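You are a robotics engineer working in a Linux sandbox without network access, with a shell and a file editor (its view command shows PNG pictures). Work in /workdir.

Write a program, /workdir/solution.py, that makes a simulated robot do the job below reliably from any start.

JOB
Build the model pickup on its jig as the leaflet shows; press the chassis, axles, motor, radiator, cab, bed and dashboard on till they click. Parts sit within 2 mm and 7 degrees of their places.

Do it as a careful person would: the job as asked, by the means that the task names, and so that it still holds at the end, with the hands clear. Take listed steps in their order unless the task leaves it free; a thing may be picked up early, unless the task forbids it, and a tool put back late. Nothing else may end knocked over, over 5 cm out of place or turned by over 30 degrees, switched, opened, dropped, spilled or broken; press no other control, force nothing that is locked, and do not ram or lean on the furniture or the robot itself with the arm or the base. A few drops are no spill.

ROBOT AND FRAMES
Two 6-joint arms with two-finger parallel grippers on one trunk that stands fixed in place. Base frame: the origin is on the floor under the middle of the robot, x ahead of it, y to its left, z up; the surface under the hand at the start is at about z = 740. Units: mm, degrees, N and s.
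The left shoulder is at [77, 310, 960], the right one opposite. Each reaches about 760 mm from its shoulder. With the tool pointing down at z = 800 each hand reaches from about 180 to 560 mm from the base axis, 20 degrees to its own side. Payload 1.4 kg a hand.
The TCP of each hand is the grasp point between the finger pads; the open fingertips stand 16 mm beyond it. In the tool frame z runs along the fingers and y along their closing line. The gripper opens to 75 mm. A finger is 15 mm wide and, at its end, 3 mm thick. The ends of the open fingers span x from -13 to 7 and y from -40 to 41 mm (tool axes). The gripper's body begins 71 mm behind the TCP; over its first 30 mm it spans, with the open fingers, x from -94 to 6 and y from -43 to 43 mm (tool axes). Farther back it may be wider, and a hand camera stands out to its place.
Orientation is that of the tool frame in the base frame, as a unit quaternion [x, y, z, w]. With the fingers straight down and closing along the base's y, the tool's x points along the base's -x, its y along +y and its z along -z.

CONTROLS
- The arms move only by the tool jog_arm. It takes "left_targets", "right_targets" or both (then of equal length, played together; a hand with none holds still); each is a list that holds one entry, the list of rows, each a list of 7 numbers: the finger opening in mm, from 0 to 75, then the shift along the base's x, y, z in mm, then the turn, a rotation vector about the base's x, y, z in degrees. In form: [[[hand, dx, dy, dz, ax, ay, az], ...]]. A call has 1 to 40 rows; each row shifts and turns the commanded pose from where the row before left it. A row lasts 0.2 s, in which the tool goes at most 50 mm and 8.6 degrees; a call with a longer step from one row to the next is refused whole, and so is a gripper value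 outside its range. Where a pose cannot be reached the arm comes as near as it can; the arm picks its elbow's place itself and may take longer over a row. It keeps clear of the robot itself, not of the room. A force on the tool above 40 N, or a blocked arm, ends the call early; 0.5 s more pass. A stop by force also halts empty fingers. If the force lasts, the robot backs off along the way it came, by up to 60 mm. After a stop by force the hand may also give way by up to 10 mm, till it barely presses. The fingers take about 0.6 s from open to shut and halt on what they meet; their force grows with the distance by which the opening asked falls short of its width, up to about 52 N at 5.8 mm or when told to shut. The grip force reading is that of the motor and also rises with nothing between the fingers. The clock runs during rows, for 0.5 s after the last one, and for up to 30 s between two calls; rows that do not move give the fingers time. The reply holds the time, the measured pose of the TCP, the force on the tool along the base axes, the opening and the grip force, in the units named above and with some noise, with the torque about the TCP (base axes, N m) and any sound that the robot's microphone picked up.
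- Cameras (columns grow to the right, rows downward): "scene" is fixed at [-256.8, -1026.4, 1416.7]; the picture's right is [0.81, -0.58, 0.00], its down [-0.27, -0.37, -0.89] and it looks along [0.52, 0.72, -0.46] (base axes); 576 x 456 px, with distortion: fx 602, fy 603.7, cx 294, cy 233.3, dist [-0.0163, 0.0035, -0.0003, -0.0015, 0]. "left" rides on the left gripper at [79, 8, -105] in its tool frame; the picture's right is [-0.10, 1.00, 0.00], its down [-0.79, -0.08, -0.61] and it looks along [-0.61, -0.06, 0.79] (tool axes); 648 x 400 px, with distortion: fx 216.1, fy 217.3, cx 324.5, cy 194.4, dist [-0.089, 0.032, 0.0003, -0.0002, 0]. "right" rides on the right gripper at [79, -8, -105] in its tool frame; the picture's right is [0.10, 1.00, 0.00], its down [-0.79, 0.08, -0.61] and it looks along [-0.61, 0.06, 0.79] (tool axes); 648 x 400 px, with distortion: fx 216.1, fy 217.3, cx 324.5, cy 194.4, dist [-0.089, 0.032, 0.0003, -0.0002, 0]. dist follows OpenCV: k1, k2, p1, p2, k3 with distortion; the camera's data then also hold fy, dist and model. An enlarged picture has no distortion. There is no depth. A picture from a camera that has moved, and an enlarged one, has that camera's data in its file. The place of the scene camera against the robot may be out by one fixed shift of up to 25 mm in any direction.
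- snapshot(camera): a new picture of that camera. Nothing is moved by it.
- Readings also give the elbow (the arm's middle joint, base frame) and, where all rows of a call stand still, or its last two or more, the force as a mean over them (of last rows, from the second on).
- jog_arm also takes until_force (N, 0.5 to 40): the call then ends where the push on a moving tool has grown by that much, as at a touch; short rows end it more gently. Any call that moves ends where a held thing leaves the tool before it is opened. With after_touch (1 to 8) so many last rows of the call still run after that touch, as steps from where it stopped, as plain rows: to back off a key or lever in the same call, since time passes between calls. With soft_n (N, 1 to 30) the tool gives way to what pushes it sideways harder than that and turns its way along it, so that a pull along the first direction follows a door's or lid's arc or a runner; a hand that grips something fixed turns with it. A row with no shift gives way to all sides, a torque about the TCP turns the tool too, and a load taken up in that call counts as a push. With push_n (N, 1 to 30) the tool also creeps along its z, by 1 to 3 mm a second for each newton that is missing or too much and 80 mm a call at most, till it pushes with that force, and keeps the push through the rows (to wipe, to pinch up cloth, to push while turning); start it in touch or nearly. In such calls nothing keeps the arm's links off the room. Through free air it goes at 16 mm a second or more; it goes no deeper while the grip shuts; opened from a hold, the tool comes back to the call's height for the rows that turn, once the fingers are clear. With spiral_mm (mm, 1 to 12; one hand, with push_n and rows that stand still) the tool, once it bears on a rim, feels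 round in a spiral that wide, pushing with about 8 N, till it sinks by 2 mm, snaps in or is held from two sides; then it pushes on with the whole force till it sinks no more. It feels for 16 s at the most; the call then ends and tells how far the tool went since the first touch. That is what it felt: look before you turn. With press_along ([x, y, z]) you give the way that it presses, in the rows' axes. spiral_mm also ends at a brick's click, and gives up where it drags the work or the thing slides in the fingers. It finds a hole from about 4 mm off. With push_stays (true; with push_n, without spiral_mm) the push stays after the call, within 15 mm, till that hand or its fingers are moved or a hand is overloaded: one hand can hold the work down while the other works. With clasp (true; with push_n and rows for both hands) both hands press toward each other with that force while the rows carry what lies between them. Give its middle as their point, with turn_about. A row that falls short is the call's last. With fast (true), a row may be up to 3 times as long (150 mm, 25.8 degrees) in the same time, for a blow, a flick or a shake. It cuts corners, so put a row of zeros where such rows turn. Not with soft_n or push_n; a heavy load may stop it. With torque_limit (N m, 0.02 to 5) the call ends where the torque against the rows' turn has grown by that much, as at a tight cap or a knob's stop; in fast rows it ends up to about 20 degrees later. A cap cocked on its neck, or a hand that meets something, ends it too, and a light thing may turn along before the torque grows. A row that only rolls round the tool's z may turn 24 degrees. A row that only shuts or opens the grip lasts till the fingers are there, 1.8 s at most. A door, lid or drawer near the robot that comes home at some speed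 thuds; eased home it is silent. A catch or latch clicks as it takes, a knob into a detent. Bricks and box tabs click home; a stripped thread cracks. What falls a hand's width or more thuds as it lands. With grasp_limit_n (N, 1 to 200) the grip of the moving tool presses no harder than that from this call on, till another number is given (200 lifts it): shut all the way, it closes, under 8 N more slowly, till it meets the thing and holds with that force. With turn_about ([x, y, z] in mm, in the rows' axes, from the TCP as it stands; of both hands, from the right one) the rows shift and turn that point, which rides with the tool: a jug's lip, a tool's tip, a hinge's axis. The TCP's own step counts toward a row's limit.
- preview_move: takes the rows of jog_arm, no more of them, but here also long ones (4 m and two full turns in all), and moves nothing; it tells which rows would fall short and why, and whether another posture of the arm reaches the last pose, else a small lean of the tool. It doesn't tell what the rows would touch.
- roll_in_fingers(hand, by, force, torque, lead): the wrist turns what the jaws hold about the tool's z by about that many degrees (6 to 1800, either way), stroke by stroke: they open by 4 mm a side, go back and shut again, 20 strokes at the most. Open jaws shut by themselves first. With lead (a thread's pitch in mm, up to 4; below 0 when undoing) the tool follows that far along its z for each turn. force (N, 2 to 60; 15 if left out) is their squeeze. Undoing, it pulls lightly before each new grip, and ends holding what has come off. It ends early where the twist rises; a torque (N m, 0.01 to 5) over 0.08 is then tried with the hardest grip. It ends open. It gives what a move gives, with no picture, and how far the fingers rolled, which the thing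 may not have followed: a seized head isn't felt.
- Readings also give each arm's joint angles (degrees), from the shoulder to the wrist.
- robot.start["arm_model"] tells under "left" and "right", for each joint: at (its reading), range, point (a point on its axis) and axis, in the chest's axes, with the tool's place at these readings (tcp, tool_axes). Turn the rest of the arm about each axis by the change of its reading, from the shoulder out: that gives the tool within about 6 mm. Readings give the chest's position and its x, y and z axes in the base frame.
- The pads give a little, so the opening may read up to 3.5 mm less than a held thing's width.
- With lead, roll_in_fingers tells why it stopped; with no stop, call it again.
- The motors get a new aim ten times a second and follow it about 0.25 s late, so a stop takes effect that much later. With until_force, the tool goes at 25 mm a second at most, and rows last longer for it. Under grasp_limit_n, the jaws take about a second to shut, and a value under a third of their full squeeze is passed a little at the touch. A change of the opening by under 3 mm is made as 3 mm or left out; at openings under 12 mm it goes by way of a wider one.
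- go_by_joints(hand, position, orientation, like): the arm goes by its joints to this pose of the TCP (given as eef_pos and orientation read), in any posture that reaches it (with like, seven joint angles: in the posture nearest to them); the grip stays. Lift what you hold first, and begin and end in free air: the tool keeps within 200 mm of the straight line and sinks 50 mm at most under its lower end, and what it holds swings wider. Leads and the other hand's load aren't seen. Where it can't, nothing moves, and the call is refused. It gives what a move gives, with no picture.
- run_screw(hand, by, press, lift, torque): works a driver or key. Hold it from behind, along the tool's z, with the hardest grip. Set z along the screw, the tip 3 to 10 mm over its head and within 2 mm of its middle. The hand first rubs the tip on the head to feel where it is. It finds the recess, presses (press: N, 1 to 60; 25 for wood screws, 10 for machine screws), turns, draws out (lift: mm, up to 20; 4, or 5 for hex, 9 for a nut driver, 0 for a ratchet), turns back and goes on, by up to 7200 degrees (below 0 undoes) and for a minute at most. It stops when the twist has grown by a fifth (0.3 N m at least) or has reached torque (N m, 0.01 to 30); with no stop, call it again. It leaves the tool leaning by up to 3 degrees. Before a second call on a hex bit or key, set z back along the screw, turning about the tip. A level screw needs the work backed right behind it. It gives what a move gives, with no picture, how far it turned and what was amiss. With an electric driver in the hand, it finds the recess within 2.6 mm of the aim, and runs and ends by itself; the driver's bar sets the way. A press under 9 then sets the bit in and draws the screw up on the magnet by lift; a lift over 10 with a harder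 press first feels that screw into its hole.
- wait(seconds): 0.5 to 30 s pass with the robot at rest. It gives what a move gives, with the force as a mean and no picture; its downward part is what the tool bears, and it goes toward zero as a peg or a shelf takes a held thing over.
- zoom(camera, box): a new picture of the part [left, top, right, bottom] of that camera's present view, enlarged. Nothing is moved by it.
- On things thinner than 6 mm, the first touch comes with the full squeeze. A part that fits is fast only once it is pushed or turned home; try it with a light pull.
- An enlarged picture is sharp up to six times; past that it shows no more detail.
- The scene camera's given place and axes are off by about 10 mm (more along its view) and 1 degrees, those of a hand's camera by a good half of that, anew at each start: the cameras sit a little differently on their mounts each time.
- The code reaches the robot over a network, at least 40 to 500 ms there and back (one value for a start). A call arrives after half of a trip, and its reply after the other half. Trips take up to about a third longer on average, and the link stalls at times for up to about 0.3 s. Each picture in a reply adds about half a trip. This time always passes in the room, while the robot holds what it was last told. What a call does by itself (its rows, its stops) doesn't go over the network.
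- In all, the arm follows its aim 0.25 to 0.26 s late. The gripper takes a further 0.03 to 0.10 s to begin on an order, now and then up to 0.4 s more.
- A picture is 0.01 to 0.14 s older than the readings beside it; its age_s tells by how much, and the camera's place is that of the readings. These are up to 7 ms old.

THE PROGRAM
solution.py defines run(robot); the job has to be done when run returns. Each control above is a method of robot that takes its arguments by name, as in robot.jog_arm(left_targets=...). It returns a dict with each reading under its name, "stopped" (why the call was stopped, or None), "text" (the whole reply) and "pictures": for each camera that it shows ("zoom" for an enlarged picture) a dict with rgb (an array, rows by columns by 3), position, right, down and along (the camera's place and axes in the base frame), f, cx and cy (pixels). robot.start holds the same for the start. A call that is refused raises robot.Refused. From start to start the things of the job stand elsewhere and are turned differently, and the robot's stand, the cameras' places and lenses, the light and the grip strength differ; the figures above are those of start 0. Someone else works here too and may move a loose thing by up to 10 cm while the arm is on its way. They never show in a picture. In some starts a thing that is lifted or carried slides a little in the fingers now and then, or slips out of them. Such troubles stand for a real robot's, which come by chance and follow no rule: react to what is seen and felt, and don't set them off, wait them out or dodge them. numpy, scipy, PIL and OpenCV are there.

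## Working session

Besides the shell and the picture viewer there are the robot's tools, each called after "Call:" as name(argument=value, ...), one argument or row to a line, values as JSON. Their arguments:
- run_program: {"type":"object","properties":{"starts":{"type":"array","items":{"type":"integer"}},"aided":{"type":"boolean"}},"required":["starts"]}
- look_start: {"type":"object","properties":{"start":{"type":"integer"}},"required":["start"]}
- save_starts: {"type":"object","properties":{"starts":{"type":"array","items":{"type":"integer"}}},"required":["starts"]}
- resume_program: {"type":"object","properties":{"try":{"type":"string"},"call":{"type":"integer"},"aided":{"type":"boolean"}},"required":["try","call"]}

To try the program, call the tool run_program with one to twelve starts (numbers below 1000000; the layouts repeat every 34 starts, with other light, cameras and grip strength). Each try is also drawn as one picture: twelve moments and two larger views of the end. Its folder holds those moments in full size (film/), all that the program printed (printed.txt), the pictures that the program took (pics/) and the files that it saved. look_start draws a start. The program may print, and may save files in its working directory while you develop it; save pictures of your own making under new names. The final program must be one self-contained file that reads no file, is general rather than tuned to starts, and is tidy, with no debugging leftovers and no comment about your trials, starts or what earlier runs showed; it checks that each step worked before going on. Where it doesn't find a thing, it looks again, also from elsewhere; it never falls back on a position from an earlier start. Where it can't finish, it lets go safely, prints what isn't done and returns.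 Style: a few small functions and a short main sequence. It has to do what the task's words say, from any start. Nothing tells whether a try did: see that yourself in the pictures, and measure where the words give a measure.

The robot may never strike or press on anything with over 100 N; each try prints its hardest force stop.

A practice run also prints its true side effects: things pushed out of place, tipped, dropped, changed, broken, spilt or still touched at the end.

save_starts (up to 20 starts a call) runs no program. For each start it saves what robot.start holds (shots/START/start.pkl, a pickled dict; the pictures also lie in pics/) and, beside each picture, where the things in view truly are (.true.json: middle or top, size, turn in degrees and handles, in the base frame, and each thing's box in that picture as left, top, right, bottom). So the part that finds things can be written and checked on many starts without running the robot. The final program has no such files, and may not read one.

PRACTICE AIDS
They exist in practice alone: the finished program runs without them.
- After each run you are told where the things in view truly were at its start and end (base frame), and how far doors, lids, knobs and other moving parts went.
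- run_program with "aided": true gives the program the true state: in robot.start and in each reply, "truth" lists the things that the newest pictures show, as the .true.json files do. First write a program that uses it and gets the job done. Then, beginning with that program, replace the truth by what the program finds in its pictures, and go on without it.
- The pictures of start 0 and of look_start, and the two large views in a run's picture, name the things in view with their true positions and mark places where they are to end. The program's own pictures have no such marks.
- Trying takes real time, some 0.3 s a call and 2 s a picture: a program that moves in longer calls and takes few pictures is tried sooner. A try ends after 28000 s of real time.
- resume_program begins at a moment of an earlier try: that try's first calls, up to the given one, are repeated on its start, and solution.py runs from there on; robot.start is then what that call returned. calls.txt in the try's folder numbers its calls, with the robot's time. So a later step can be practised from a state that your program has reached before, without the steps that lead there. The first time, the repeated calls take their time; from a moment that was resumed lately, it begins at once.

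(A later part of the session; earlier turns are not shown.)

```bash
cd /workdir; cat src/06*.py src/07*.py src/08*.py
```

```text
# ---------------------------------------------------------------- fitting shapes to pictures

FAIR, POOR = 0.45, 0.4


@lru_cache(8)
def tones(view):
    """The picture on a scale on which an edge is about as strong in a shadow as in the light."""
    return np.log(cv2.GaussianBlur(view.rgb.astype(np.float32), (0, 0), 0.8) + 25)


def unhidden(points, eye, around):
    """Which world points are not hidden from an eye by the (shape, pose) pairs around."""
    seen = np.ones(len(points), bool)
    for shape, frame in around:
        back, tried = inv(frame), np.flatnonzero(seen)
        seen[tried] = ~shape.hides(apply(back, points[tried]), apply(back, eye))
    return seen


def in_sight(view, points, around):
    seen = view.inside(view.pixels(points), 3)
    seen[seen] = unhidden(points[seen], view.camera[:3, 3], [*around, *view.hand])
    return seen


class Group:
    """Shapes that are fixed to each other, each with its pose in the group; it can be fitted like a shape."""

    def __init__(self, members):
        self.members = members
        self.outline = np.vstack([apply(frame, shape.outline) for shape, frame in members])
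        self.middle = (self.outline.min(0) + self.outline.max(0)) / 2
        self.radius = norm(self.outline - self.middle, axis=1).max()

    def seen_edges(self, eye):
        found = []
        for k, (shape, frame) in enumerate(self.members):
            edges = shape.seen_edges(apply(inv(frame), eye))
            edges = np.c_[apply(frame, edges[:, :3]), edges[:, 3], edges[:, 4:7] @ frame[:3, :3].T]
            found.append(edges[unhidden(edges[:, :3], eye, self.members[:k] + self.members[k + 1:])])
        return np.vstack(found)


def edge_profiles(shape, frame, view, around, reach, step, most):
    """For the shape's edge points in a view: their weights, how a step of its pose moves them across their
    edges, and how clear an edge the picture has at each offset across them (offsets in mm at the shape)."""
    edges = shape.seen_edges(apply(inv(frame), view.camera[:3, 3]))
    edges = edges[view.inside(view.pixels(apply(frame, edges[:, :3])))]
    edges = edges[::len(edges) // most + 1]
    points = apply(frame, edges[:, :3])
    seen = in_sight(view, points, around)
    edges, points = edges[seen], points[seen]
    if len(points) < 3:
        return np.zeros(0), np.zeros((0, 6)), np.zeros((0, 2 * round(reach / step) + 1), np.float32)
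    along, ways = edges[:, 4:7] @ frame[:3, :3].T, unit(points - view.camera[:3, 3])
    across = unit(np.cross(along, ways))
    pixels = view.pixels(points)
    per_across, per_along = view.pixels(points + across) - pixels, view.pixels(points + np.cross(ways, across)) - pixels
    scale = np.median(norm(per_across, axis=1))
    offsets = np.arange(-round(reach / step) - 1, round(reach / step) + 2) * step
    image = tones(view) if step * scale < 1.5 else cv2.GaussianBlur(tones(view), (0, 0), 0.5 * step * scale)
    line = pixels[:, None] + per_across[:, None] * offsets[:, None]
    lanes = [sample(image, line + per_along[:, None] * k * max(0.5, 1.5 / scale)) for k in (-1, 0, 1)]
    slope = norm(sum(lane[:, 2:] - lane[:, :-2] for lane in lanes), axis=2) / 6 * max(1, 1 / (step * scale))
    wobble = norm((lanes[0] - lanes[2])[:, 1:-1], axis=2) / 3
    floor = cv2.blur(slope, (2 * round(max(0.8, 5 / scale) / step) + 1, 1))
    clear = np.maximum(slope - 0.8 * floor - 0.5 * wobble, 0) * view.inside(line[:, 1:-1])
    weight = np.minimum(edges[:, 3], 1.5) * norm(np.cross(along, ways), axis=1)
    lever = points - apply(frame, shape.middle)
    return weight, np.c_[across, np.radians(np.cross(lever, across))], clear / (clear + 0.04)


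def gather_profiles(shape, frame, views, around, reach, step, most):
    return map(np.concatenate, zip(*(edge_profiles(shape, frame, view, around, reach, step, most) for view in views)))


def stepped(shape, frame, step):
    """The pose after a step about the shape's middle."""
    return moved(frame @ pose(shape.middle), step) @ pose(-shape.middle)


def search_edges(shape, frame, views, spread, around):
    """The pose within the spread (a covariance) at which the shape's edges best meet those of the pictures."""
    sigma = np.sqrt(np.diag(spread))
    reach = min(2.5 * np.hypot(sigma[:3].max(), np.radians(sigma[3:].max()) * shape.radius), 12) + 0.5
    step = max(reach / 30, 0.15)
    weight, jacobian, clear = gather_profiles(shape, frame, views, around, reach, step, 500 // len(views) + 60)
    if len(weight) < 10:
        return frame
    rng, root = np.random.default_rng(0), np.linalg.cholesky(spread)
    start = np.arange(len(weight)) * (clear.shape[1] + 2)
    best = np.zeros((1, 6))
    for width, count in ((1, 1500), (0.35, 700), (0.15, 500), (0.06, 400)):
        blurred = cv2.GaussianBlur(cv2.dilate(clear, np.ones((1, 2 * round(width * reach / step / 14) + 1))), (0, 0),
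                                   0.5 + width * reach / step / 20, sigmaY=1e-3)
        table = np.pad(blurred - blurred.mean(1, keepdims=True), ((0, 0), (1, 1))).ravel()
        tries = np.r_[best, best[rng.integers(len(best), size=count)] + width * rng.normal(size=(count, 6))]
        offsets = np.rint((tries @ (jacobian @ root / step).T).clip(-clear.shape[1] // 2, clear.shape[1] // 2 + 1)).astype(int)
        score = table[offsets + start + clear.shape[1] // 2 + 1] @ weight / weight.sum() - 0.002 * (tries ** 2).sum(1)
        best = tries[np.argsort(-score)[:12]]
    return stepped(shape, frame, root @ best[0])


def settle_edges(shape, frame, views, guess, spread, around):
    """Least squares on the nearest edges. Gives the pose, its covariance and the share of the edges that
    were found, which is not a number if too few of them are in sight."""
    scale = max(view.focal[0] / norm(view.camera[:3, 3] - frame[:3, 3]) for view in views)
    step, prior = max(0.1, 0.5 / scale), np.linalg.inv(spread)
    weight, jacobian, clear = gather_profiles(shape, frame, views, around, 14 * step, step, 500)
    if weight.sum() < 25:
        return frame, spread, np.nan
    offsets, change = np.arange(-14, 15) * step, np.zeros(6)
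    off_guess = step_to(guess @ pose(shape.middle), frame @ pose(shape.middle))
    for width in np.array([5, 5, 4, 4, 3, 3, 2.5, 2.5, 2.5, 2.5]) * step:
        near = clear ** 2 * np.exp(-0.5 * ((offsets - (jacobian @ change)[:, None]) / width) ** 2)
        found, trust = near @ offsets / (near.sum(1) + 1e-9), weight * near.max(1) / (4 * step) ** 2
        information = jacobian.T @ (jacobian * trust[:, None]) + prior
        change = np.linalg.solve(information, jacobian.T @ (trust * found) - prior @ off_guess)
    return stepped(shape, frame, change), np.linalg.inv(information), weight @ np.sqrt(near.max(1)) / weight.sum()


def fit(shape, guess, views, spread, around=()):
    frame = search_edges(shape, guess, views, spread, around)
    frame = settle_edges(shape, frame, views, guess, spread, around)[0]
    return settle_edges(shape, frame, views, guess, spread, around)


def doubt(*sigmas):
    return np.diag(np.square(sigmas, dtype=float))


# ---------------------------------------------------------------- kinds of things and how they can lie

ONE_WAY, TWO_WAYS = spin(2, [0]), spin(2, [0, 180])
ROUND = (spin(1, np.arange(0, 360, 15)) @ TWO_WAYS[:, None]).reshape(-1, 4, 4)


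@dataclass(eq=False)
class Kind:
    """A kind of thing. The turns leave it as it is; a grip is (closing axis, width, cost, places between the pads)."""
    name: str
    shape: Shape
    count: int = 1
    turns: np.ndarray = field(default_factory=lambda: ONE_WAY)
    grips: tuple = ()

    @cached_property
    def weight_middle(self):
        return np.average(self.shape.middles, 0, [solid.hull.volume for solid in self.shape.solids])

    @cached_property
    def rests(self):
        """Its poses at rest on a flat top, upright first, each with the tilt at which it topples."""
        hull, middle, found = ConvexHull(self.shape.corners), self.weight_middle, []
        for down in np.r_[[-Z], np.unique(hull.equations[:, :3].round(3), axis=0)]:
            rest = pose(rotation=Rotation.align_vectors([-Z], [down])[0].as_matrix())
            corners = apply(rest, self.shape.outline)
            rest[:3, 3] = -np.r_[apply(rest, middle)[:2], corners[:, 2].min()]
            corners = apply(rest, self.shape.outline)
            foot = cv2.convexHull(corners[corners[:, 2] < 0.25, :2].astype(np.float32))
            found.append((rest, np.degrees(np.arctan2(cv2.pointPolygonTest(foot, (0, 0), True), apply(rest, middle)[2]))))
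        rests = found[:1]
        for rest, steadiness in sorted(found[1:], key=lambda item: -item[1]) if self.grips else ():
            if steadiness > 7 and all(((other @ self.turns)[:, 2, :3] @ rest[2, :3]).max() < 0.95 for other, _ in rests):
                rests.append((rest, steadiness))
        return rests


JIG = Kind("jig", jig_shape())
RACK = Kind("rack", rack_shape(), turns=TWO_WAYS)
LEAFLET = Kind("leaflet", leaflet_shape())
CHASSIS = Kind("chassis", chassis_shape(), grips=((Y, 43.6, 0, (0, 0, 6)), (Y, 43.6, 2, (-20, 0, 6), (20, 0, 6))))
AXLE = Kind("axle", axle_shape(), 2, TWO_WAYS, ((X, 11.8, 0, (0, 0, 6)), (X, 11.8, 1, (0, -10, 6), (0, 10, 6)), (Z, 9.8, 1, (0, 0, 4.9))))
WHEEL = Kind("wheel", wheel_shape(), 4, ROUND, ((X, 46, 0, (0, 0, 0)),))
MOTOR = Kind("motor", motor_shape(), grips=((X, 41.6, 0, (0, 0, 20)), (Y, 43, 5, (0, 0, 17))))
RADIATOR = Kind("radiator", radiator_shape(), grips=((X, 9.1, 0, (0, 0, 30)), (Y, 35.6, 1, (0, 0, 9), (0, 0, 13), (3, 0, 8)),
                                                     (Z, 40.8, 4, (0, 0, 20.4))))
CAB = Kind("cab", cab_shape(), grips=((Y, 60, 0, (0, 0, 18)), (X, 65.8, 2, (0, 0, 20)), (X, 2.7, 3, (-31.5, 0, 21)),
                                      (X, 18.1, 3, (23.9, 0, 21))))
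SEAT = Kind("seat", seat_shape(), 2, grips=((turn((0, -5.5, 0)) @ X, 6.8, 0, (-10, 0, 28.5)), (X, 23.8, 3, (0, 0, 7)),
                                            (Y, 22, 1, (-10, 0, 28.5), (-9, 0, 18), (0, 0, 7)), (Z, 12.5, 3, (4, 0, 6.2))))
DASHBOARD = Kind("dashboard", dashboard_shape(), grips=((Y, 57.2, 0, (0, 0, 6)), (X, 17.6, 0.5, (0, -3, 6), (0, -9, 6))))
WINDSHIELD = Kind("windshield", windshield_shape(), 1, TWO_WAYS, ((X, 11.6, 0, (0, 0, 5.3)), (Y, 53.2, 1, (0, 0, 5.3)),
                                                                  (Y, 52.6, 4, (0, 0, 14))))
BED = Kind("bed", bed_shape(), grips=((Y, 56, 0, (0, 0, 20)), (Y, 56, 1, (15, 0, 20)), (X, 59.8, 1, (0, 0, 18)),
                                      (X, 2.9, 3, (-28.4, 0, 22))))
TANK = Kind("tank", tank_shape(), 1, TWO_WAYS, ((Y, 38, 0, (0, 0, 17.5)), (X, 20.6, 1, (0, 0, 17.5))))
ROLL_BAR = Kind("roll bar", roll_bar_shape(), 1, TWO_WAYS, ((Y, 45.4, 0, (0, 0, 27), (0, 0, 17)), (X, 5.4, 2, (0, -15, 37), (0, 15, 37)),
                                                            (X, 13, 2, (0, 0, 5.5))))
BUMPER = Kind("bumper", bumper_shape(), 2, grips=((X, 11.6, 0, (0, 0, 6)), (Y, 66, 1, (0, 0, 6), (4, 0, 6)), (Z, 11.4, 1, (0, 0, 5.7))))
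PARTS = [CHASSIS, AXLE, WHEEL, MOTOR, RADIATOR, CAB, SEAT, DASHBOARD, WINDSHIELD, BED, TANK, ROLL_BAR, BUMPER]


@dataclass(eq=False)
class Slot:
    """A part's place on the jig. It slides in along an axis by the depth; at the spot a finger can press it home."""
    jig: object
    kind: Kind
    on_jig: np.ndarray
    spot: tuple
    clicks: bool = False
    axis: np.ndarray = field(default_factory=lambda: Z)
    depth: float = 6
    part: object = None
    clicked: bool = False
    presses: int = 0

    @property
    def place(self):
        return self.jig.pose @ self.on_jig

    @property
    def way(self):
        """The direction in which its part comes off."""
        return self.jig.pose[:3, :3] @ self.axis

    def around(self, angles):
        """Directions across its way."""
        return Rotation.align_vectors([self.way], [Z])[0].apply(spin(2, angles)[..., :3, 0])

    @property
    def forces(self):
        """The steps by which the push on its part rises. Sideways the jig stands only a light one."""
        return (7, 10, 15, 20, 25, 30, 34) if self.clicks else (7, 12) if self.axis[2] else (2.5, 2.5, 4)


def leaflet_steps(jig):
    """The slots on the jig, in the leaflet's order."""
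    chassis = pose((0, 0, 32.1))
    cab, bed = chassis @ pose((-13, 0, 10)), chassis @ pose((-79, 0, 10))
    return [Slot(jig, *step) for step in (
        (CHASSIS, chassis, (-10, 18, 10), True),
        *((AXLE, chassis @ pose((x, 0, 10)), (0, 0, 9.8), True) for x in (98, -88)),
        *((WHEEL, chassis @ pose((x, 42 * side, 15.3)), (0, 8.2 * side, 0), False, side * Y, 16) for x in (98, -88) for side in (1, -1)),
        (MOTOR, chassis @ pose((47, 0, 10)), (0, 0, 38), True),
        (RADIATOR, chassis @ pose((81, 0, 10)), (0, 0, 40.8), True),
        (CAB, cab, (0, 0, 9.2), True),
        *((SEAT, cab @ pose((-15, y, 9.1)), (3, 0, 12.5)) for y in (13.5, -13.5)),
        (DASHBOARD, cab @ pose((24, 0, 28)), (0, 0, 10), True),
        (WINDSHIELD, cab @ pose((24, 0, 38)), (0, 0, 31.1)),
        (BED, bed, (3, 0, 16.2), True),
        (TANK, bed @ pose((-11, 0, 16.3)), (0, 0, 30.1)),
        (ROLL_BAR, bed @ pose((18, 0, 16.3)), (0, 0, 45.9)),
        *((BUMPER, chassis @ spin(2, yaw) @ pose((117, 0, 10)), (0, 0, 11.4)) for yaw in (0, 180)))]


# ---------------------------------------------------------------- the bench and the room on it

@dataclass(eq=False)
class Thing:
    kind: Kind
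    pose: np.ndarray
    quality: float = 0.0
    built_in: bool = False

    @property
    def loose(self):
        return self.kind in PARTS and not self.built_in

    @property
    def samples(self):
        """Some points all over it."""
        return apply(self.pose, self.kind.shape.cloud[::len(self.kind.shape.cloud) // 30])

    @property
    def inner(self):
        """Points just under its skin."""
        return apply(self.pose, self.kind.shape.skin[:, :3] - 1.3 * self.kind.shape.skin[:, 3:6])

    @property
    def middle(self):
        return apply(self.pose, self.kind.shape.middle)

    @property
    def evidence(self):
        """How much of the pictures it explains; parts stand upright more often than not."""
        eyes = apply(inv(self.pose), self.middle + 500 * (spin(2, [0, 120, 240]) @ spin(1, 30))[:, :3, 2])
        length = np.mean([self.kind.shape.seen_edges(eye)[:, 3].sum() for eye in eyes])
        return (self.quality - 0.4 + 0.04 * (self.pose[2, 2] > 0.9)) * length ** 0.6

    @property
    def footprint(self):
        return cv2.convexHull(apply(self.pose, self.kind.shape.outline)[:, :2].astype(np.float32))[:, 0]

    @property
    def heights(self):
        return np.percentile(apply(self.pose, self.kind.shape.outline)[:, 2], (0, 100))


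def on_mat(points, margin):
    return (abs(points[..., 0] - MAT_DEPTH / 2) < MAT_DEPTH / 2 + margin) & (abs(points[..., 1]) < MAT_HALF_WIDTH + margin)


def ground(points):
    """Height of the mat or the table under points."""
    return np.where(on_mat(points, 3), 0.0, -MAT_THICKNESS)


def room_in(shape, frame, points, reach):
    """How near the points come to a shape, up to the reach."""
    local = apply(inv(frame), points)
    near = ((local > shape.corners.min(0) - reach) & (local < shape.corners.max(0) + reach)).all(1)
    return shape.depth(local[near], reach).min(initial=reach)


def room_below(corners, frames):
    points = apply(frames, corners)
    return (points[..., 2] - ground(points)).min(-1)


def arm_balls(arm, q):
    """Middles of balls of 55 mm that cover the forearm."""
    frames = links(arm.side, q)
    elbow, wrist = (apply(arm.calibration.base, frames[k][..., :3, 3]) for k in (2, 3))
    return np.stack([wrist + share * (elbow - wrist) for share in (0, 0.25, 0.5)], -2)


def room_at_trunk(arm, tools):
    """How near the hand comes to the shelf on which the arms stand."""
    points = apply(inv(arm.calibration.base) @ tools, np.r_[hand_shape(50).outline, hand_shape(50).edges[::25, :3]])
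    return np.minimum(np.maximum(points[..., 0] - 162, points[..., 2] - 858), points[..., 0] - 130).min(-1)


def room_from(things, spots):
    """How far spots lie outside of the things' footprints."""
    footprints = [thing.footprint for thing in things]
    return np.array([min((-cv2.pointPolygonTest(footprint, tuple(spot), True) for footprint in footprints), default=99)
                     for spot in spots[:, :2].tolist()])


def parked(arm):
    """The tool's pose, in the base frame, when the arm is out of the way."""
    return tool_down((250, -430 * arm.side, 1000))


class Bench:
    """What stands on the table, and the arms' ways over it."""
    LIFTS = ((-99, 0), *itertools.product((50, 80, 115, 150), (0, 0.2)), *itertools.product((80, 130, 180), (0.4, 0.7, 1)))

    def __init__(self, arms):
        self.arms = arms
        self.things, self.clutter, self.slots = [], np.zeros((0, 3)), []
        self.failed_moves, self.truck_lost = [], False

    def all_of(self, kind):
        return [thing for thing in self.things if thing.kind is kind]

    @property
    def truck(self):
        """The jig and the parts on it."""
        return self.all_of(JIG) + [thing for thing in self.things if thing.built_in]

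    @property
    def model(self):
        """The parts as they are to stand."""
        return [Thing(slot.kind, slot.place) for slot in self.slots]

    def move_truck(self, frame):
        jig, *parts = self.truck
        for part in parts:
            part.pose = frame @ inv(jig.pose) @ part.pose
        jig.pose = frame

    def missing(self, kinds):
        counts = {kind: kind.count - len(self.all_of(kind)) for kind in kinds}
        return {kind: count for kind, count in counts.items() if count > 0}

    def around(self, *but):
        return [(thing.kind.shape, thing.pose) for thing in self.things if thing not in but]

    def points(self, *but):
        return np.vstack([self.clutter, *(apply(frame, shape.cloud) for shape, frame in self.around(*but))])

    def room_on_way(self, arm, postures, points, shapes):
        """The least room of the arm and of the shapes at its tool in these postures."""
        tools, least = arm.calibration.tool(postures, 0), 15.0
        for tool, balls in zip(tools, arm_balls(arm, postures)):
            for shape, held in shapes:
                high = points[points[:, 2] > apply(tool @ held, shape.outline)[:, 2].min() - least]
                least = min(least, room_in(shape, tool @ held, high, least), room_below(shape.outline, tool @ held))
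            high = points[points[:, 2] > balls[:, 2].min() - 70]
            least = min(least, norm(high[:, None] - balls, axis=2).min(initial=np.inf) - 55)
        return min(least, room_at_trunk(arm, tools).min())

    def way_to(self, arm, tool):
        """The postures on the lowest way that leaves room, or None. A long way leads over anything that may have been moved."""
        points, start, goal, ways = self.points(arm.load), arm.q, arm.exact_joints(tool), []
        needed = self.room_on_way(arm, np.array([start, goal]), points, arm.shapes()) - 1
        for height, share in self.LIFTS[int(norm(step_to(arm.tool, tool)[:2]) > 60):]:
            stops = [start, *(arm.raised(q, height, share) for q in (start, goal)), goal]
            postures = np.vstack([np.linspace(a, b, int(abs(b - a).max() / 2.5) + 2) for a, b in zip(stops, stops[1:])])
            if joint_margin(postures).min() > min(0, joint_margin(start) - 1):
                ways.append((self.room_on_way(arm, postures, points, arm.shapes()), stops))
                if ways[-1][0] >= needed:
                    break
        room, stops = max(ways, key=lambda way: way[0], default=(-np.inf, None))
        if room < min(needed - 1, 2):
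            return None
        return [q for last, q in zip(stops, stops[1:]) if abs(q - last).max() > 0.01] or [goal]

    def travel(self, arm, tool, alone=False):
        """Moves an arm through free air to a pose, with the other one out of the way."""
        for other in self.arms:
            if other is not arm and not alone:
                self.park(other)
        for stride in (30 if arm.load else 40, 15):
            way = self.way_to(arm, tool)
            if way and arm.through(way, rest=2, stride=stride):
                return arm.anchor()
        raise Mishap("the arm has no free way")

    def park(self, arm):
        if norm(arm.reading[:3, 3] - parked(arm)[:3, 3]) > 50:
            self.travel(arm, arm.calibration.base @ parked(arm), alone=True)

    def vantages(self, arm, spots, distance):
        """Reachable tool poses in which the camera looks at one of the spots past the fingers."""
        angles = np.array(list(itertools.product(range(-165, 180, 15), range(-45, 60, 15), (-30, 0, 30))))
        tools = tool_down((0, 0, 0), *angles.T)
        cameras = tools @ arm.calibration.mount
        places = np.array(spots)[:, None] - apply(cameras, [distance * unit(np.array([0, -0.45, 1]))])[:, 0]
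        tools = pose(places, tools[:, :3, :3]).reshape(-1, 4, 4)
        tools = tools[(arm.margin(tools) > 5) & ((inv(arm.calibration.base) @ tools @ arm.calibration.mount)[:, 0, 3] > 175)]
        return tools[(room_at_trunk(arm, tools) > 15) & (room_below(hand_shape(OPEN).outline, tools) > 50)]

    def go_and_look(self, arm, tools, spots, views, around=()):
        """Takes a picture from the one of the poses that adds most to what the views show of the spots."""
        cameras = tools @ arm.calibration.mount
        worth, ways = worth_of_sight(cameras, spots)
        for view in views:
            known, known_ways = worth_of_sight(view.camera[None], spots)
            worth *= 1 - 0.95 * np.minimum(known, 1) * np.exp(5 * ((ways * known_ways).sum(-1) - 1))
        worth = worth.mean(1) * (1 - abs(arm.rough_joints(tools) - arm.q).max(1, initial=0) / 600)
        points, shapes, checked = self.points(), [*arm.shapes(), (hand_shape(OPEN), pose())], set()
        while worth.max(initial=0) > 0:
            k = worth.argmax()
            if k in checked and self.way_to(arm, tools[k]):
                self.travel(arm, tools[k])
                if arm.opening != OPEN:
                    arm.grip(OPEN)
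                return arm.look()
            roomy = k not in checked and self.room_on_way(arm, arm.joints(tools[k:k + 1]), points, shapes) >= 15
            worth[k] *= roomy and min(1, 1.2 * unhidden(spots, cameras[k, :3, 3], around).mean())
            checked.add(k)
        return None


def worth_of_sight(cameras, spots):
    """How well cameras see spots (steeply, from near by, and clear of the hand), and from which directions."""
    local, ways = apply(inv(cameras), spots), unit(cameras[:, None, :3, 3] - spots)
    x, y = np.moveaxis(local[..., :2] / np.maximum(local[..., 2:], 1), -1, 0)
    free = (abs(x) < 1.4) & (y > -0.85) & (y < np.where(abs(x) > 0.9, 0.8, -0.05))
    return free * np.clip((ways[..., 2] - 0.4) / 0.35, 0, 1) * 300 / np.maximum(norm(local, axis=-1), 250), ways
```

```bash
cd /workdir; cat src/09_*.py src/09b*.py src/10*.py
```

```text
# ---------------------------------------------------------------- finding things

# Mean and spread of log(red / green), log(blue / green) and log(green), each against the mat's.
PAINTS = np.array([(-0.11, -0.37, -0.7, 0.05, 0.10, 0.55), (-0.11, -0.40, 0.7, 0.05, 0.07, 0.30), (-0.09, -0.33, 0.2, 0.06, 0.16, 0.60),
                   (-0.12, -0.36, 0.4, 0.05, 0.09, 0.55), (1.00, -0.45, -0.7, 0.45, 0.28, 0.70), (0.12, -1.40, 0.0, 0.13, 0.45, 0.80),
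                   (0.15, -0.85, 0.1, 0.09, 0.17, 0.65), (0.02, -0.65, 0.2, 0.10, 0.14, 0.80), (-0.5, -0.08, 0.2, 0.15, 0.11, 0.60),
                   (-0.23, -0.30, 0.1, 0.08, 0.13, 0.45)], np.float32)
BACKGROUNDS = np.array([(0, 0, 0, 0.035, 0.07, 0.25), (0.02, 0.06, -0.5, 0.04, 0.08, 0.3), (-0.02, -0.62, 0.6, 0.05, 0.09, 0.3)], np.float32)
EDGE_WAYS = np.r_[spin(2, np.arange(8) * 22.5)[:, :3, 0], [Z]]
CELL, LEVEL = 2, 3
RIMS = (-X, 0, 0), (Y, MAT_HALF_WIDTH, 0), (-Y, MAT_HALF_WIDTH, 0), (-X, TABLE_RIM, -MAT_THICKNESS)


def paint_odds(view, ways, pixels=...):
    """For pixels that look along these ways, and each paint: how much more they look like that paint than like
    the bare bench (0 to 255); last, how much they look like the bare bench."""
    behind = view.camera[:3, 3] - ways * (view.camera[2, 3] / np.minimum(ways[..., 2:], -1e-3))
    red, green, blue = np.moveaxis(np.log(cv2.GaussianBlur(view.rgb, (0, 0), 0.7)[pixels].astype(np.float32) + 4) - view.mat, -1, 0)
    hues = red - green, blue - green, green
    *paints, lit, shaded, wood = (np.exp(-0.5 * sum(((hue - mean) / spread) ** 2 for hue, mean, spread in zip(hues, row, row[3:])))
                                  for row in np.r_[PAINTS, BACKGROUNDS])
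    bare = 3 * (lit + shaded + wood * ~on_mat(behind, -4))
    return 255 * np.stack([paint / (paint + bare * (k != WOOD) + 0.05) for k, paint in enumerate(paints)] + [bare / (bare + 0.1)], -1)


def edges_in(view):
    """For each pixel of a straightened view: its ray, how clear an edge it lies on (0 to 1), and the direction across that."""
    rows, columns = np.indices(view.size[::-1], np.float32)
    rays = unit(np.dstack([(np.dstack([columns, rows]) - view.centre) / view.focal, 1 + 0 * rows])).astype(np.float32)
    dx, dy = (cv2.Sobel(tones(view), -1, *order, scale=1 / 8) for order in ((1, 0), (0, 1)))
    xx, yy, xy = ((a * b).sum(2) for a, b in ((dx, dx), (dy, dy), (dx, dy)))
    strength = np.sqrt(xx + yy)
    strength = np.maximum(strength - 0.6 * cv2.blur(strength, (9, 9)) - 0.015, 0)
    return rays, strength / (strength + 0.04), np.arctan2(2 * xy, xx - yy) / 2


def clues(view):
    """The paints' odds and the strength of edges along each of the edge ways, as planes of a picture, all
    weighed by how well the pixels see the bench; last, that weight."""
    rays, strength, angle = edges_in(view)
    down = -rays @ view.camera[2, :3].astype(np.float32)
    weight = np.clip((down - 0.4) / 0.35, 0, 1) * down * np.float32(view.focal[0] / view.camera[2, 3])
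    weight *= cv2.erode(view.shown, np.ones((7, 7)))
    across = unit(np.cross(rays, np.dstack([-np.sin(angle), np.cos(angle), 0 * angle])))
    ways = (EDGE_WAYS @ view.camera[:3, :3]).T.astype(np.float32)
    match = np.maximum(1 - (across @ ways) ** 2 / (0.16 * (1.02 - (rays @ ways) ** 2)), 0)
    width = 2 * round(1.2 * view.focal[0] / view.camera[2, 3]) + 1
    edges = cv2.dilate(match * 255 * strength[..., None], cv2.getStructuringElement(cv2.MORPH_ELLIPSE, (width, width)))
    return np.dstack([paint_odds(view, rays @ view.camera[:3, :3].T), edges, 1 + 0 * down]) * weight[..., None]


class Space:
    """What the views show, on average, in each cell of the space just over a part of the bench."""

    def __init__(self, views, low, high):
        self.low, size = np.array(low, float), tuple(np.subtract(high, low).astype(int) // CELL)
        self.places = np.dstack(np.meshgrid(*(start + CELL * np.arange(count) for start, count in zip(low, size))))
        heights = np.arange(-MAT_THICKNESS, 49, LEVEL)
        sums = np.zeros((len(heights), size[1], size[0], len(PAINTS) + len(EDGE_WAYS) + 2), np.float32)
        for view in map(View.straightened, views):
            planes, lens = clues(view), view.lens @ inv(view.camera)[:3]
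            for total, z in zip(sums, heights):
                warp = lens @ np.array([[CELL, 0, low[0]], [0, CELL, low[1]], [0, 0, z], [0, 0, 1]])
                total += cv2.warpPerspective(planes, warp, size, flags=cv2.INTER_LINEAR | cv2.WARP_INVERSE_MAP)
        means = np.moveaxis(np.array([(total[..., :-1] / (total[..., -1:] + 0.1)).astype(np.uint8) for total in sums]), -1, 1)
        self.ground, steps = ground(self.places), MAT_THICKNESS // LEVEL
        self.cells = np.ascontiguousarray(np.where(self.ground == 0, means[steps:], means[:-steps]))
        self.seen = (sums[steps, ..., -1] > 0.3) & (self.places[..., 0] > -TABLE_RIM - 12)

    def beside(self, things, margin):
        """The cells that lie by a margin outside of the things' footprints."""
        covered = np.zeros(self.seen.shape, np.uint8)
        for thing in things:
            cv2.fillConvexPoly(covered, np.rint((thing.footprint - self.low) / CELL).astype(np.int32), 1)
        return cv2.distanceTransform(1 - covered, cv2.DIST_L2, 3) > margin / CELL

    def unexplained(self, things):
        """The cells in or near which there is something other than the things."""
        bare = cv2.erode(self.cells[1:5, len(PAINTS)].min(0), np.ones((3, 3))) > 150
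        return self.seen & ~bare & self.beside(things, 4)

    def clutter(self, things):
        """Points of whatever else stands here: no view sees the bare bench through them."""
        solid = (self.cells[1:, len(PAINTS)] < 25) & self.seen & self.beside(things, 12) & (self.places[..., 0] > 5 - TABLE_RIM)
        solid = np.array([cv2.morphologyEx(level.astype(np.uint8), cv2.MORPH_OPEN, np.ones((3, 3))) for level in solid])
        levels = np.cumprod(solid, 0).sum(0)[::2, ::2]
        tops = np.where(levels == len(solid), 90, (levels + 1) * LEVEL) * (levels > 0)
        return np.vstack([np.c_[self.places[::2, ::2][tops > z], np.full((tops > z).sum(), z + 3)] for z in range(0, 90, 6)])

    def match(self, marks, yaws, cells):
        """The mean of the planes at the marks (x, y, z, plane), turned by the yaws and set at the cells."""
        turns, which = np.unique(yaws, return_inverse=True)
        dx, dy, level = np.moveaxis(np.rint(apply(spin(2, turns), marks[:, :3]) / (CELL, CELL, LEVEL)), -1, 0)
        first = len(PAINTS) + 1
        planes = np.where((marks[:, 3] >= first) & (marks[:, 3] < first + 8),
                          first + np.rint(marks[:, 3] - first + turns[:, None] / 22.5) % 8, marks[:, 3])
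        offsets = (np.stack([level, planes, dy, dx], -1) @ self.cells.strides).astype(np.int32)
        total = np.zeros(np.broadcast_shapes(which.shape, cells.shape), np.int16)
        for offset in offsets.T:
            total += self.cells.take(offset[which] + cells, mode="clip")
        return total / np.float32(255 * len(marks))

    def scores(self, kind, rest, wanted):
        """For the wanted cells, how well a kind of thing in one of its rests fits there, and at which yaw."""
        frame, marks = kind.rests[rest][0], pattern(kind, rest)
        alike = np.sum((frame @ kind.turns)[:, 2, :3] @ frame[2, :3] > 0.99)
        yaws = np.linspace(0, 360 / alike, int(np.clip(1.6 * kind.shape.radius, 36, 120) / alike) + 2)[:-1, None]
        cells = np.flatnonzero(wanted).astype(np.int32)[None]
        for every, keep in ((12, 40000), (4, 6000), (1, 6000)):
            on_edges, on_skin, beside = (self.match(some[every // 2::every], yaws, cells) for some in marks)
            score = (on_edges + 0.5 * (on_skin - beside)).ravel()
            best = np.argpartition(-score, min(keep, len(score) - 1))[:keep]
            yaws, cells = (np.broadcast_to(values, on_edges.shape).ravel()[best] for values in (yaws, cells))
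        order = np.argsort(score[best])
        found = np.zeros((2, wanted.size))
        found[:, cells[order]] = score[best][order], yaws[order]
        return found.reshape(2, *wanted.shape)

    def guesses(self, kind, wanted, count):
        """The most likely poses of a kind of thing with its middle over the wanted cells."""
        width = 2 * int(kind.shape.radius / CELL / 2) + 1
        wanted = wanted & (cv2.dilate(self.cells[1:8, main_paint(kind)].max(0), np.ones((width, width))) > 60)
        found = []
        for rest, (frame, _) in enumerate(kind.rests if wanted.any() else ()):
            score, yaw = self.scores(kind, rest, wanted)
            found += [(score[at] + 0.03 * (rest == 0), spin(2, yaw[at], (*self.places[at], self.ground[at])) @ frame)
                      for at in map(tuple, np.argwhere((score > 0.25) & (score >= cv2.dilate(score, np.ones((9, 9))))))]
        return sorted(found, key=lambda guess: -guess[0])[:count]


def spread_out(rows, weights, count):
    """So many of the rows, drawn evenly by their weights."""
    sums = np.cumsum(weights, dtype=float)
    return rows[np.searchsorted(sums, (np.arange(count) + 0.5) / count * sums[-1])]


@lru_cache(None)
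def pattern(kind, rest):
    """Marks (x, y, z, plane) for a thing at rest as seen from above: on its edges, on its skin, and beside it."""
    shape, frame = kind.shape, kind.rests[rest][0]
    ways = np.r_[[Z], (spin(2, np.arange(15, 360, 60)) @ spin(1, 30))[:, :3, 2]]
    eyes = apply(inv(frame), 1000 * ways)
    edges = np.vstack([shape.seen_edges(eye) for eye in eyes])
    along, places = edges[:, 4:7] @ frame[:3, :3].T, apply(frame, edges[:, :3])
    upright = abs(along[:, 2]) > 0.85
    way = np.where(upright, 8, np.degrees(np.arctan2(along[:, 1], along[:, 0])) / 22.5 % 8 * 0.999)
    weights = edges[:, 3] * np.where(upright, 0.5, abs(along[:, 2]) < 0.45) * (places[:, 2] < 48)
    on_edges = spread_out(np.c_[places, len(PAINTS) + 1 + way], weights, 80)
    skins = [shape.seen_paint(eye, frame[2, :3], 3) for eye in eyes]
    weights = np.concatenate([skin[:, 3:6] @ unit(eye) for skin, eye in zip(skins, eyes)]).clip(0)
    skin = np.vstack(skins)
    places = apply(frame, skin[:, :3])
    on_skin = spread_out(np.c_[places, skin[:, 7]], weights * (places[:, 2] < 48), 50)
    beside = np.repeat(on_edges[:, :3], 8, 0) + 5 * np.tile(spin(2, np.arange(0, 360, 45))[:, :3, 0], (len(on_edges), 1))
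    covered = np.mean([shape.hides(apply(inv(frame), beside - 100 * way), eye) for way, eye in zip(ways, eyes)], 0)
    paint = np.bincount(on_skin[:, 3].astype(int)).argmax()
    return on_edges, on_skin, spread_out(np.c_[beside, np.full(len(beside), paint)], (covered < 0.3) * (1 - covered), 40)


def main_paint(kind):
    return np.bincount(pattern(kind, 0)[1][:, 3].astype(int)).argmax()


def best_views(views, points, count):
    """The views that together show the points best: sharply, wholly and from different sides."""
    middle = points.mean(0)
    ways = np.array([view.camera[:3, 3] - middle for view in views]).reshape(-1, 3)
    worth = np.array([view.focal[0] * view.inside(view.pixels(points)).mean() ** 3 for view in views]) / norm(ways, axis=1)
    worth = np.sqrt(worth) * np.clip(unit(ways)[:, 2] - 0.2, 0.01, 0.5)
    checked, chosen = np.zeros(len(views), bool), []
    while len(chosen) < count and worth.max(initial=0) > 0.02:
        k = worth.argmax()
        if checked[k]:
            chosen.append(views[k])
            worth *= 1 - np.exp(12 * (unit(ways) @ unit(ways[k]) - 1))
        else:
            worth[k] *= in_sight(views[k], points, ()).mean() ** 3
            checked[k] = True
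    return chosen


def paint_support(shape, frame, views, around):
    """How well the pictures' colours agree with those of the shape, from 0 to 1."""
    total = np.array([0, 1e-6])
    for view in views:
        eye = apply(inv(frame), view.camera[:3, 3])
        skin = shape.seen_paint(eye, frame[2, :3], len(shape.skin) // 400 + 1)
        skin = skin[in_sight(view, apply(frame, skin[:, :3]), around)]
        points, weight = apply(frame, skin[:, :3]), (skin[:, 3:6] * unit(eye - skin[:, :3])).sum(1)
        odds = paint_odds(view, points - view.camera[:3, 3], tuple(np.rint(view.pixels(points)).astype(int).T[::-1]))
        total += weight @ odds[np.arange(len(skin)), skin[:, 7].astype(int)] / 255, weight.sum()
    return total[0] / total[1]


def ways_to_lie(shape, frame):
    """A pose, and the same tipped over the mat's rim or the table's edge if it is near them; each with its doubt."""
    middle, found = apply(frame, shape.middle), []
    corners = apply(frame, shape.outline)
    for outward, rim, height in RIMS:
        beyond = corners @ outward - rim
        if beyond.min() < 4 and middle @ outward - rim > -6:
            for tilt in (0, 11, 22):
                tipped = stepped(shape, frame, np.r_[0, 0, 0, tilt * np.cross(Z, outward)])
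                lowest = (apply(tipped, shape.outline)[:, 2].min() + MAT_THICKNESS) if tilt and not height else 0
                found.append((moved(tipped, -lowest * Z), doubt(2.5, 2.5, 2.5, 5, 5, 6)))
    loose = np.clip(shape.radius / 25, 1.5, 6)
    spread = doubt(loose, loose, 2 if shape is WHEEL.shape else 0.6, *np.minimum((1, 1, 5), np.array((50, 50, 200)) / shape.radius))
    return found or [(frame, spread)]


def examine(kind, guess, views, around, count=4):
    """The thing that fits the views best near a guess, with the quality of its fit."""
    shape, fits = kind.shape, []
    points = Thing(kind, guess).samples
    views = best_views(views, points[points[:, 2] < 120], count)
    for start, spread in ways_to_lie(shape, guess) if views else ():
        frame, _, support = fit(shape, start, views, spread, around)
        fits.append(Thing(kind, frame, np.nan_to_num(support) + 0.3 * (paint_support(shape, frame, views, around) - 0.6)))
    return max(fits, key=lambda thing: thing.quality, default=Thing(kind, guess))


def clash(first, second):
    """Whether two things cannot both be there."""
    (low, high), (other_low, other_high) = first.heights, second.heights
    if {first.kind, second.kind} == {WHEEL, RACK} or low > other_high or other_low > high:
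        return False
    shared = cv2.intersectConvexConvex(first.footprint, second.footprint)[0]
    return shared > 0.25 * min(cv2.contourArea(first.footprint), cv2.contourArea(second.footprint))


def choose(candidates, missing):
    """The candidates that together explain the pictures best, with no more of a kind than are missing."""
    candidates = [thing for thing in candidates if thing.quality > FAIR]
    if not candidates:
        return []
    rows = [[thing.kind is kind for thing in candidates] for kind in missing]
    rows += [[thing in pair for thing in candidates] for pair in itertools.combinations(candidates, 2) if clash(*pair)]
    most = [*missing.values(), *[1] * (len(rows) - len(missing))]
    gains = np.array([thing.evidence for thing in candidates])
    taken = milp(-gains, integrality=1, bounds=(0, 1), constraints=(np.array(rows, float), 0, most)).x
    return [thing for thing, share in zip(candidates, taken) if share > 0.5]


def find_things(space, views, missing, known):
    """Finds things, so many of each kind as are missing, beside those that are known."""
    candidates, found = [], []
    for _ in range(3):
        there = known + found
        for kind, count in missing.items():
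            wanted = space.unexplained([thing for thing in there if (thing.kind, kind) != (RACK, WHEEL)]) if kind.grips else space.seen
            for _, guess in space.guesses(kind, wanted, count + 2):
                candidate = examine(kind, guess, views, [(thing.kind.shape, thing.pose) for thing in there])
                if not any(clash(candidate, thing) for thing in known):
                    candidates.append(candidate)
        found = choose(candidates, missing)
        if sum(thing.quality > 0.57 for thing in found) == sum(missing.values()):
            break
    return found


# ---------------------------------------------------------------- finding a part that lies anyhow

EYE_WAYS = (spin(2, np.arange(90) * 137.5) @ spin(1, np.degrees(np.arccos(np.linspace(-0.99, 0.99, 90)))))[:, :3, 2]


@lru_cache(None)
def aspects(kind):
    """For each eye way, marks (x, y, z, paint) on a kind of part: 32 on its edges, 32 a step along those, 24 on its skin, 16 beside it."""
    shape, found = kind.shape, []
    for way in EYE_WAYS:
        eye = shape.middle + 400 * way
        edges, skin = shape.seen_edges(eye, 2), shape.seen_paint(eye, way, 5)
        edges = spread_out(edges, edges[:, 3] * norm(np.cross(edges[:, 4:7], way), axis=1), 32)
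        skin, across = spread_out(skin, abs(skin[:, 3:6] @ way), 24), 4 * unit(np.cross(edges[:, 4:7], way))
        beside = np.r_[edges[:, :3] + across, edges[:, :3] - across]
        beside = spread_out(beside, 1.001 - shape.hides(2 * beside - eye, eye), 16)
        paints = np.r_[np.zeros(64), skin[:, 7], np.full(16, main_paint(kind))]
        found.append(np.c_[np.r_[edges[:, :3], edges[:, :3] + edges[:, 4:7], skin[:, :3], beside], paints])
    return np.array(found, np.float32)


class Sight:
    """The paints' odds in a view, and its edges in eight directions, smeared so that a rough pose meets them."""

    def __init__(self, view, middle):
        self.view = view = view.straightened()
        rays, strength, angle = edges_in(view)
        edges = np.maximum(1 - (np.sin(angle[..., None] - np.arange(8) * np.pi / 8) / 0.4) ** 2, 0) * strength[..., None]
        widths = 2 * np.rint(np.array([0.7, 1.8, 3.5]) * view.focal[0] / norm(view.camera[:3, 3] - middle)).astype(int) + 1
        edges = sum(cv2.dilate(edges, cv2.getStructuringElement(cv2.MORPH_ELLIPSE, (width, width))) for width in widths) / 3
        self.planes = np.dstack([paint_odds(view, rays @ view.camera[:3, :3].T) / 255, edges]).astype(np.float32)
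        self.planes[view.shown == 0] = self.planes[[0, -1]] = self.planes[:, [0, -1]] = 0.2

    def at(self, pixels, planes):
        columns, rows = ((pixels[..., k] + 0.5).clip(0, self.view.size[k] - 1).astype(np.int32) for k in (0, 1))
        return self.planes.take((rows * self.view.size[0] + columns) * self.planes.shape[2] + planes.astype(np.int32))

    def scores(self, kind, frames):
        """How well a kind of part fits in these poses."""
        eyes = apply(inv(frames), [self.view.camera[:3, 3]])[:, 0] - kind.shape.middle
        marks, lenses = aspects(kind)[(eyes @ EYE_WAYS.T).argmax(1)], (self.view.lens @ inv(self.view.camera)[:3] @ frames).astype(np.float32)
        pixels = marks[..., :3] @ np.swapaxes(lenses[..., :3], 1, 2) + lenses[:, None, :, 3]
        pixels = pixels[..., :2] / np.maximum(pixels[..., 2:], 1)
        dx, dy = np.moveaxis(pixels[:, 32:64] - pixels[:, :32], -1, 0)
        on_edges = self.at(pixels[:, :32], len(PAINTS) + 1 + np.rint(np.arctan2(dx, -dy) * 8 / np.pi) % 8)
        painted = self.at(pixels[:, 64:], marks[:, 64:, 3])
        return on_edges.mean(1) + 0.5 * (painted[:, :24].mean(1) - painted[:, 24:].mean(1))


def solid_cells(things, low, size):
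    """Which cells of a cube are filled by the things or by the bench."""
    places = low + CELL * np.moveaxis(np.indices((size,) * 3), 0, -1)
    cells = places[..., 2] < ground(places) - 1.5
    for thing in things:
        inner = np.rint((thing.inner - low) / CELL).astype(int)
        cells[tuple(inner[((inner >= 0) & (inner < size)).all(1)].T)] = True
    return cells


def tumbled_guesses(kind, views, middle, others, guesses, reach=45):
    """Likely poses of a part near a place, turned any way and at any height: tries that are drawn at random
    where the views show its paint are bettered step by step, and the worse half is dropped after each step."""
    rng, shape, sights = np.random.default_rng(0), kind.shape, [Sight(view, middle) for view in views]
    low, inner = middle - 120, Thing(kind, pose()).inner[::len(shape.skin) // 24]
    solid = solid_cells(others, low, 240 // CELL)

    def sunk(points):
        return solid[tuple(np.moveaxis(np.rint((points - low) / CELL).astype(int).clip(0, len(solid) - 1), -1, 0))]

    def scores(frames):
        return np.mean([sight.scores(kind, frames) for sight in sights], 0) - sunk(apply(frames, inner)).mean(1)

    places = rng.uniform(np.r_[middle[:2] - reach, -10], np.r_[middle[:2] + reach, 115], (100000, 3))
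    odds = np.prod([sight.at(sight.view.pixels(places), np.array(main_paint(kind))) + 0.03 for sight in sights], 0)
    places = spread_out(places, odds * ~sunk(places), 16000)
    rests = np.array([rest for rest, _ in kind.rests])
    frames = spin(2, rng.uniform(0, 360, len(places))) @ rests[rng.integers(len(rests), size=len(places))]
    frames = moved(frames, np.c_[0 * places, rng.normal(size=places.shape) * rng.choice([150, 800], (len(places), 1)) / shape.radius ** 0.8])
    frames = pose(places, frames[:, :3, :3]) @ pose(-inner[rng.integers(len(inner), size=len(places))])
    frames = np.r_[frames, guesses]
    best = np.concatenate([scores(some) for some in np.array_split(frames, 4)])
    for count, size in zip((512, 256, 128, 64, 32, 16), (5, 4, 3, 2, 1.4, 0.9)):
        order = np.argsort(-best)[:count]
        frames, best = frames[order], best[order]
        for _ in range(3):
            steps = rng.normal(size=(2048 // count + 4, count, 6)) * size * np.repeat([0.6, 70 / shape.radius], 3)
            tries = np.concatenate([[frames], stepped(shape, frames, steps)])
            worth = np.r_[[best], scores(tries[1:].reshape(-1, 4, 4)).reshape(-1, count)]
            frames, best = tries[worth.argmax(0), np.arange(count)], worth.max(0)
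    found = []
    for frame in frames[np.argsort(-best)]:
        if all(norm(step_to(other @ kind.turns, frame) * np.repeat([1, 0.3], 3), axis=1).min() > 5 for other in found):
            found.append(frame)
    return found[:5]


# ---------------------------------------------------------------- taking stock

FIRST_LOOKS = [((310, 200, 970), 0, -5, 0), ((330, 330, 940), 50, -5, 0), ((300, 120, 930), -50, -5, 15),
               ((380, 200, 920), 0, 15, -20), ((350, 80, 900), 100, 0, 0)]
BENCH_LOW, BENCH_HIGH = np.array([-50, -460]), np.array([430, 440])


def find_leaflet(views):
    """The leaflet, which faces the robot, or None. Its foot tells little of how far to the side it stands."""
    space = Space(views, (100, -350), (500, 350))
    guesses = [guess for _, guess in space.guesses(LEAFLET, np.ones_like(space.seen), 30) if guess[0, 0] > 0.7][:2]
    found = [examine(LEAFLET, guess @ pose(shift * Y), views, ()) for guess in guesses for shift in range(-60, 61, 20)]
    return max((thing for thing in found if thing.quality > FAIR), key=lambda thing: thing.quality, default=None)


def get_bearings(bench):
    """From high up, lets each arm learn from the mat's grid where it is, and finds the leaflet, which stands
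    in the arms' way. Gives the pictures."""
    for arm in bench.arms:
        arm.through([joints_for(arm.side, parked(arm))])
        arm.anchor()
    for shift in ((0, 0, 0), (40, 30, 10), (-30, -40, 30), (-30, 60, 20)):
        views = []
        for arm in bench.arms:
            arm.forget()
            for place, yaw, lean, sideways in FIRST_LOOKS:
                tool = tool_down(np.add(place, shift) * (1, -arm.side, 1), yaw * arm.side, lean, sideways * arm.side)
                arm.through([joints_for(arm.side, tool)])
                views += [view for view in [arm.look()] if view.sure]
            arm.through([joints_for(arm.side, parked(arm))])
        right, left = (apply(arm.calibration.base, shoulder(arm.side)) - shoulder(arm.side) for arm in bench.arms)
        leaflet = all(len(arm.calibration.sights) > 2 for arm in bench.arms) and norm(right - left) < 15 and find_leaflet(views)
        if leaflet:
            bench.things.append(leaflet)
            return views
    raise Mishap("the mat and the leaflet are not to be seen")


def look_over(bench, low, high, looks, views):
    """Adds so many pictures of a part of the bench with each arm that it concerns, each with two enlargements."""
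    spots = np.array([(x, y, 10.0) for x in np.linspace(low[0] + 50, high[0] - 50, 5) for y in np.linspace(low[1] + 60, high[1] - 60, 9)])
    spots, views = spots[room_from(bench.all_of(LEAFLET), spots) > 0], list(views)
    for arm in bench.arms:
        own = spots[spots[:, 1] * arm.side < 50]
        tools = bench.vantages(arm, own[::len(own) // 12 + 1], 270) if len(own) else ()
        for _ in range(looks if len(tools) else 0):
            view = bench.go_and_look(arm, tools[room_below(hand_shape(OPEN).outline, tools) > 90], own, views)
            if view and view.sure:
                views += [view, *(arm.enlarge(view, view.size * [(left, 0), (left + 0.5, 0.5)]) for left in (0, 0.5))]
    return views


def take_stock(bench, views=()):
    """Looks over the whole bench and finds anew all things that are not yet built in."""
    views = look_over(bench, BENCH_LOW, BENCH_HIGH, 7, views)
    space = Space(views, BENCH_LOW, BENCH_HIGH)
    bench.things = [thing for thing in bench.things if not thing.loose]
    for kinds in ([JIG, RACK], PARTS):
        bench.things += find_things(space, views, bench.missing(kinds), bench.things)
    bench.clutter = space.clutter(bench.things)


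def look_around(bench, place):
    """Looks for missing parts about the place where one of them was last."""
    low, high = np.maximum(place[:2] - 180, BENCH_LOW).round(), np.minimum(place[:2] + 180, BENCH_HIGH).round()
    views = look_over(bench, low, high, 4, ())
    space = Space(views, low, high)
    found = find_things(space, views, bench.missing(PARTS), bench.things)
    bench.things += found
    bench.clutter = bench.clutter[room_from(found, bench.clutter) > 12]
```

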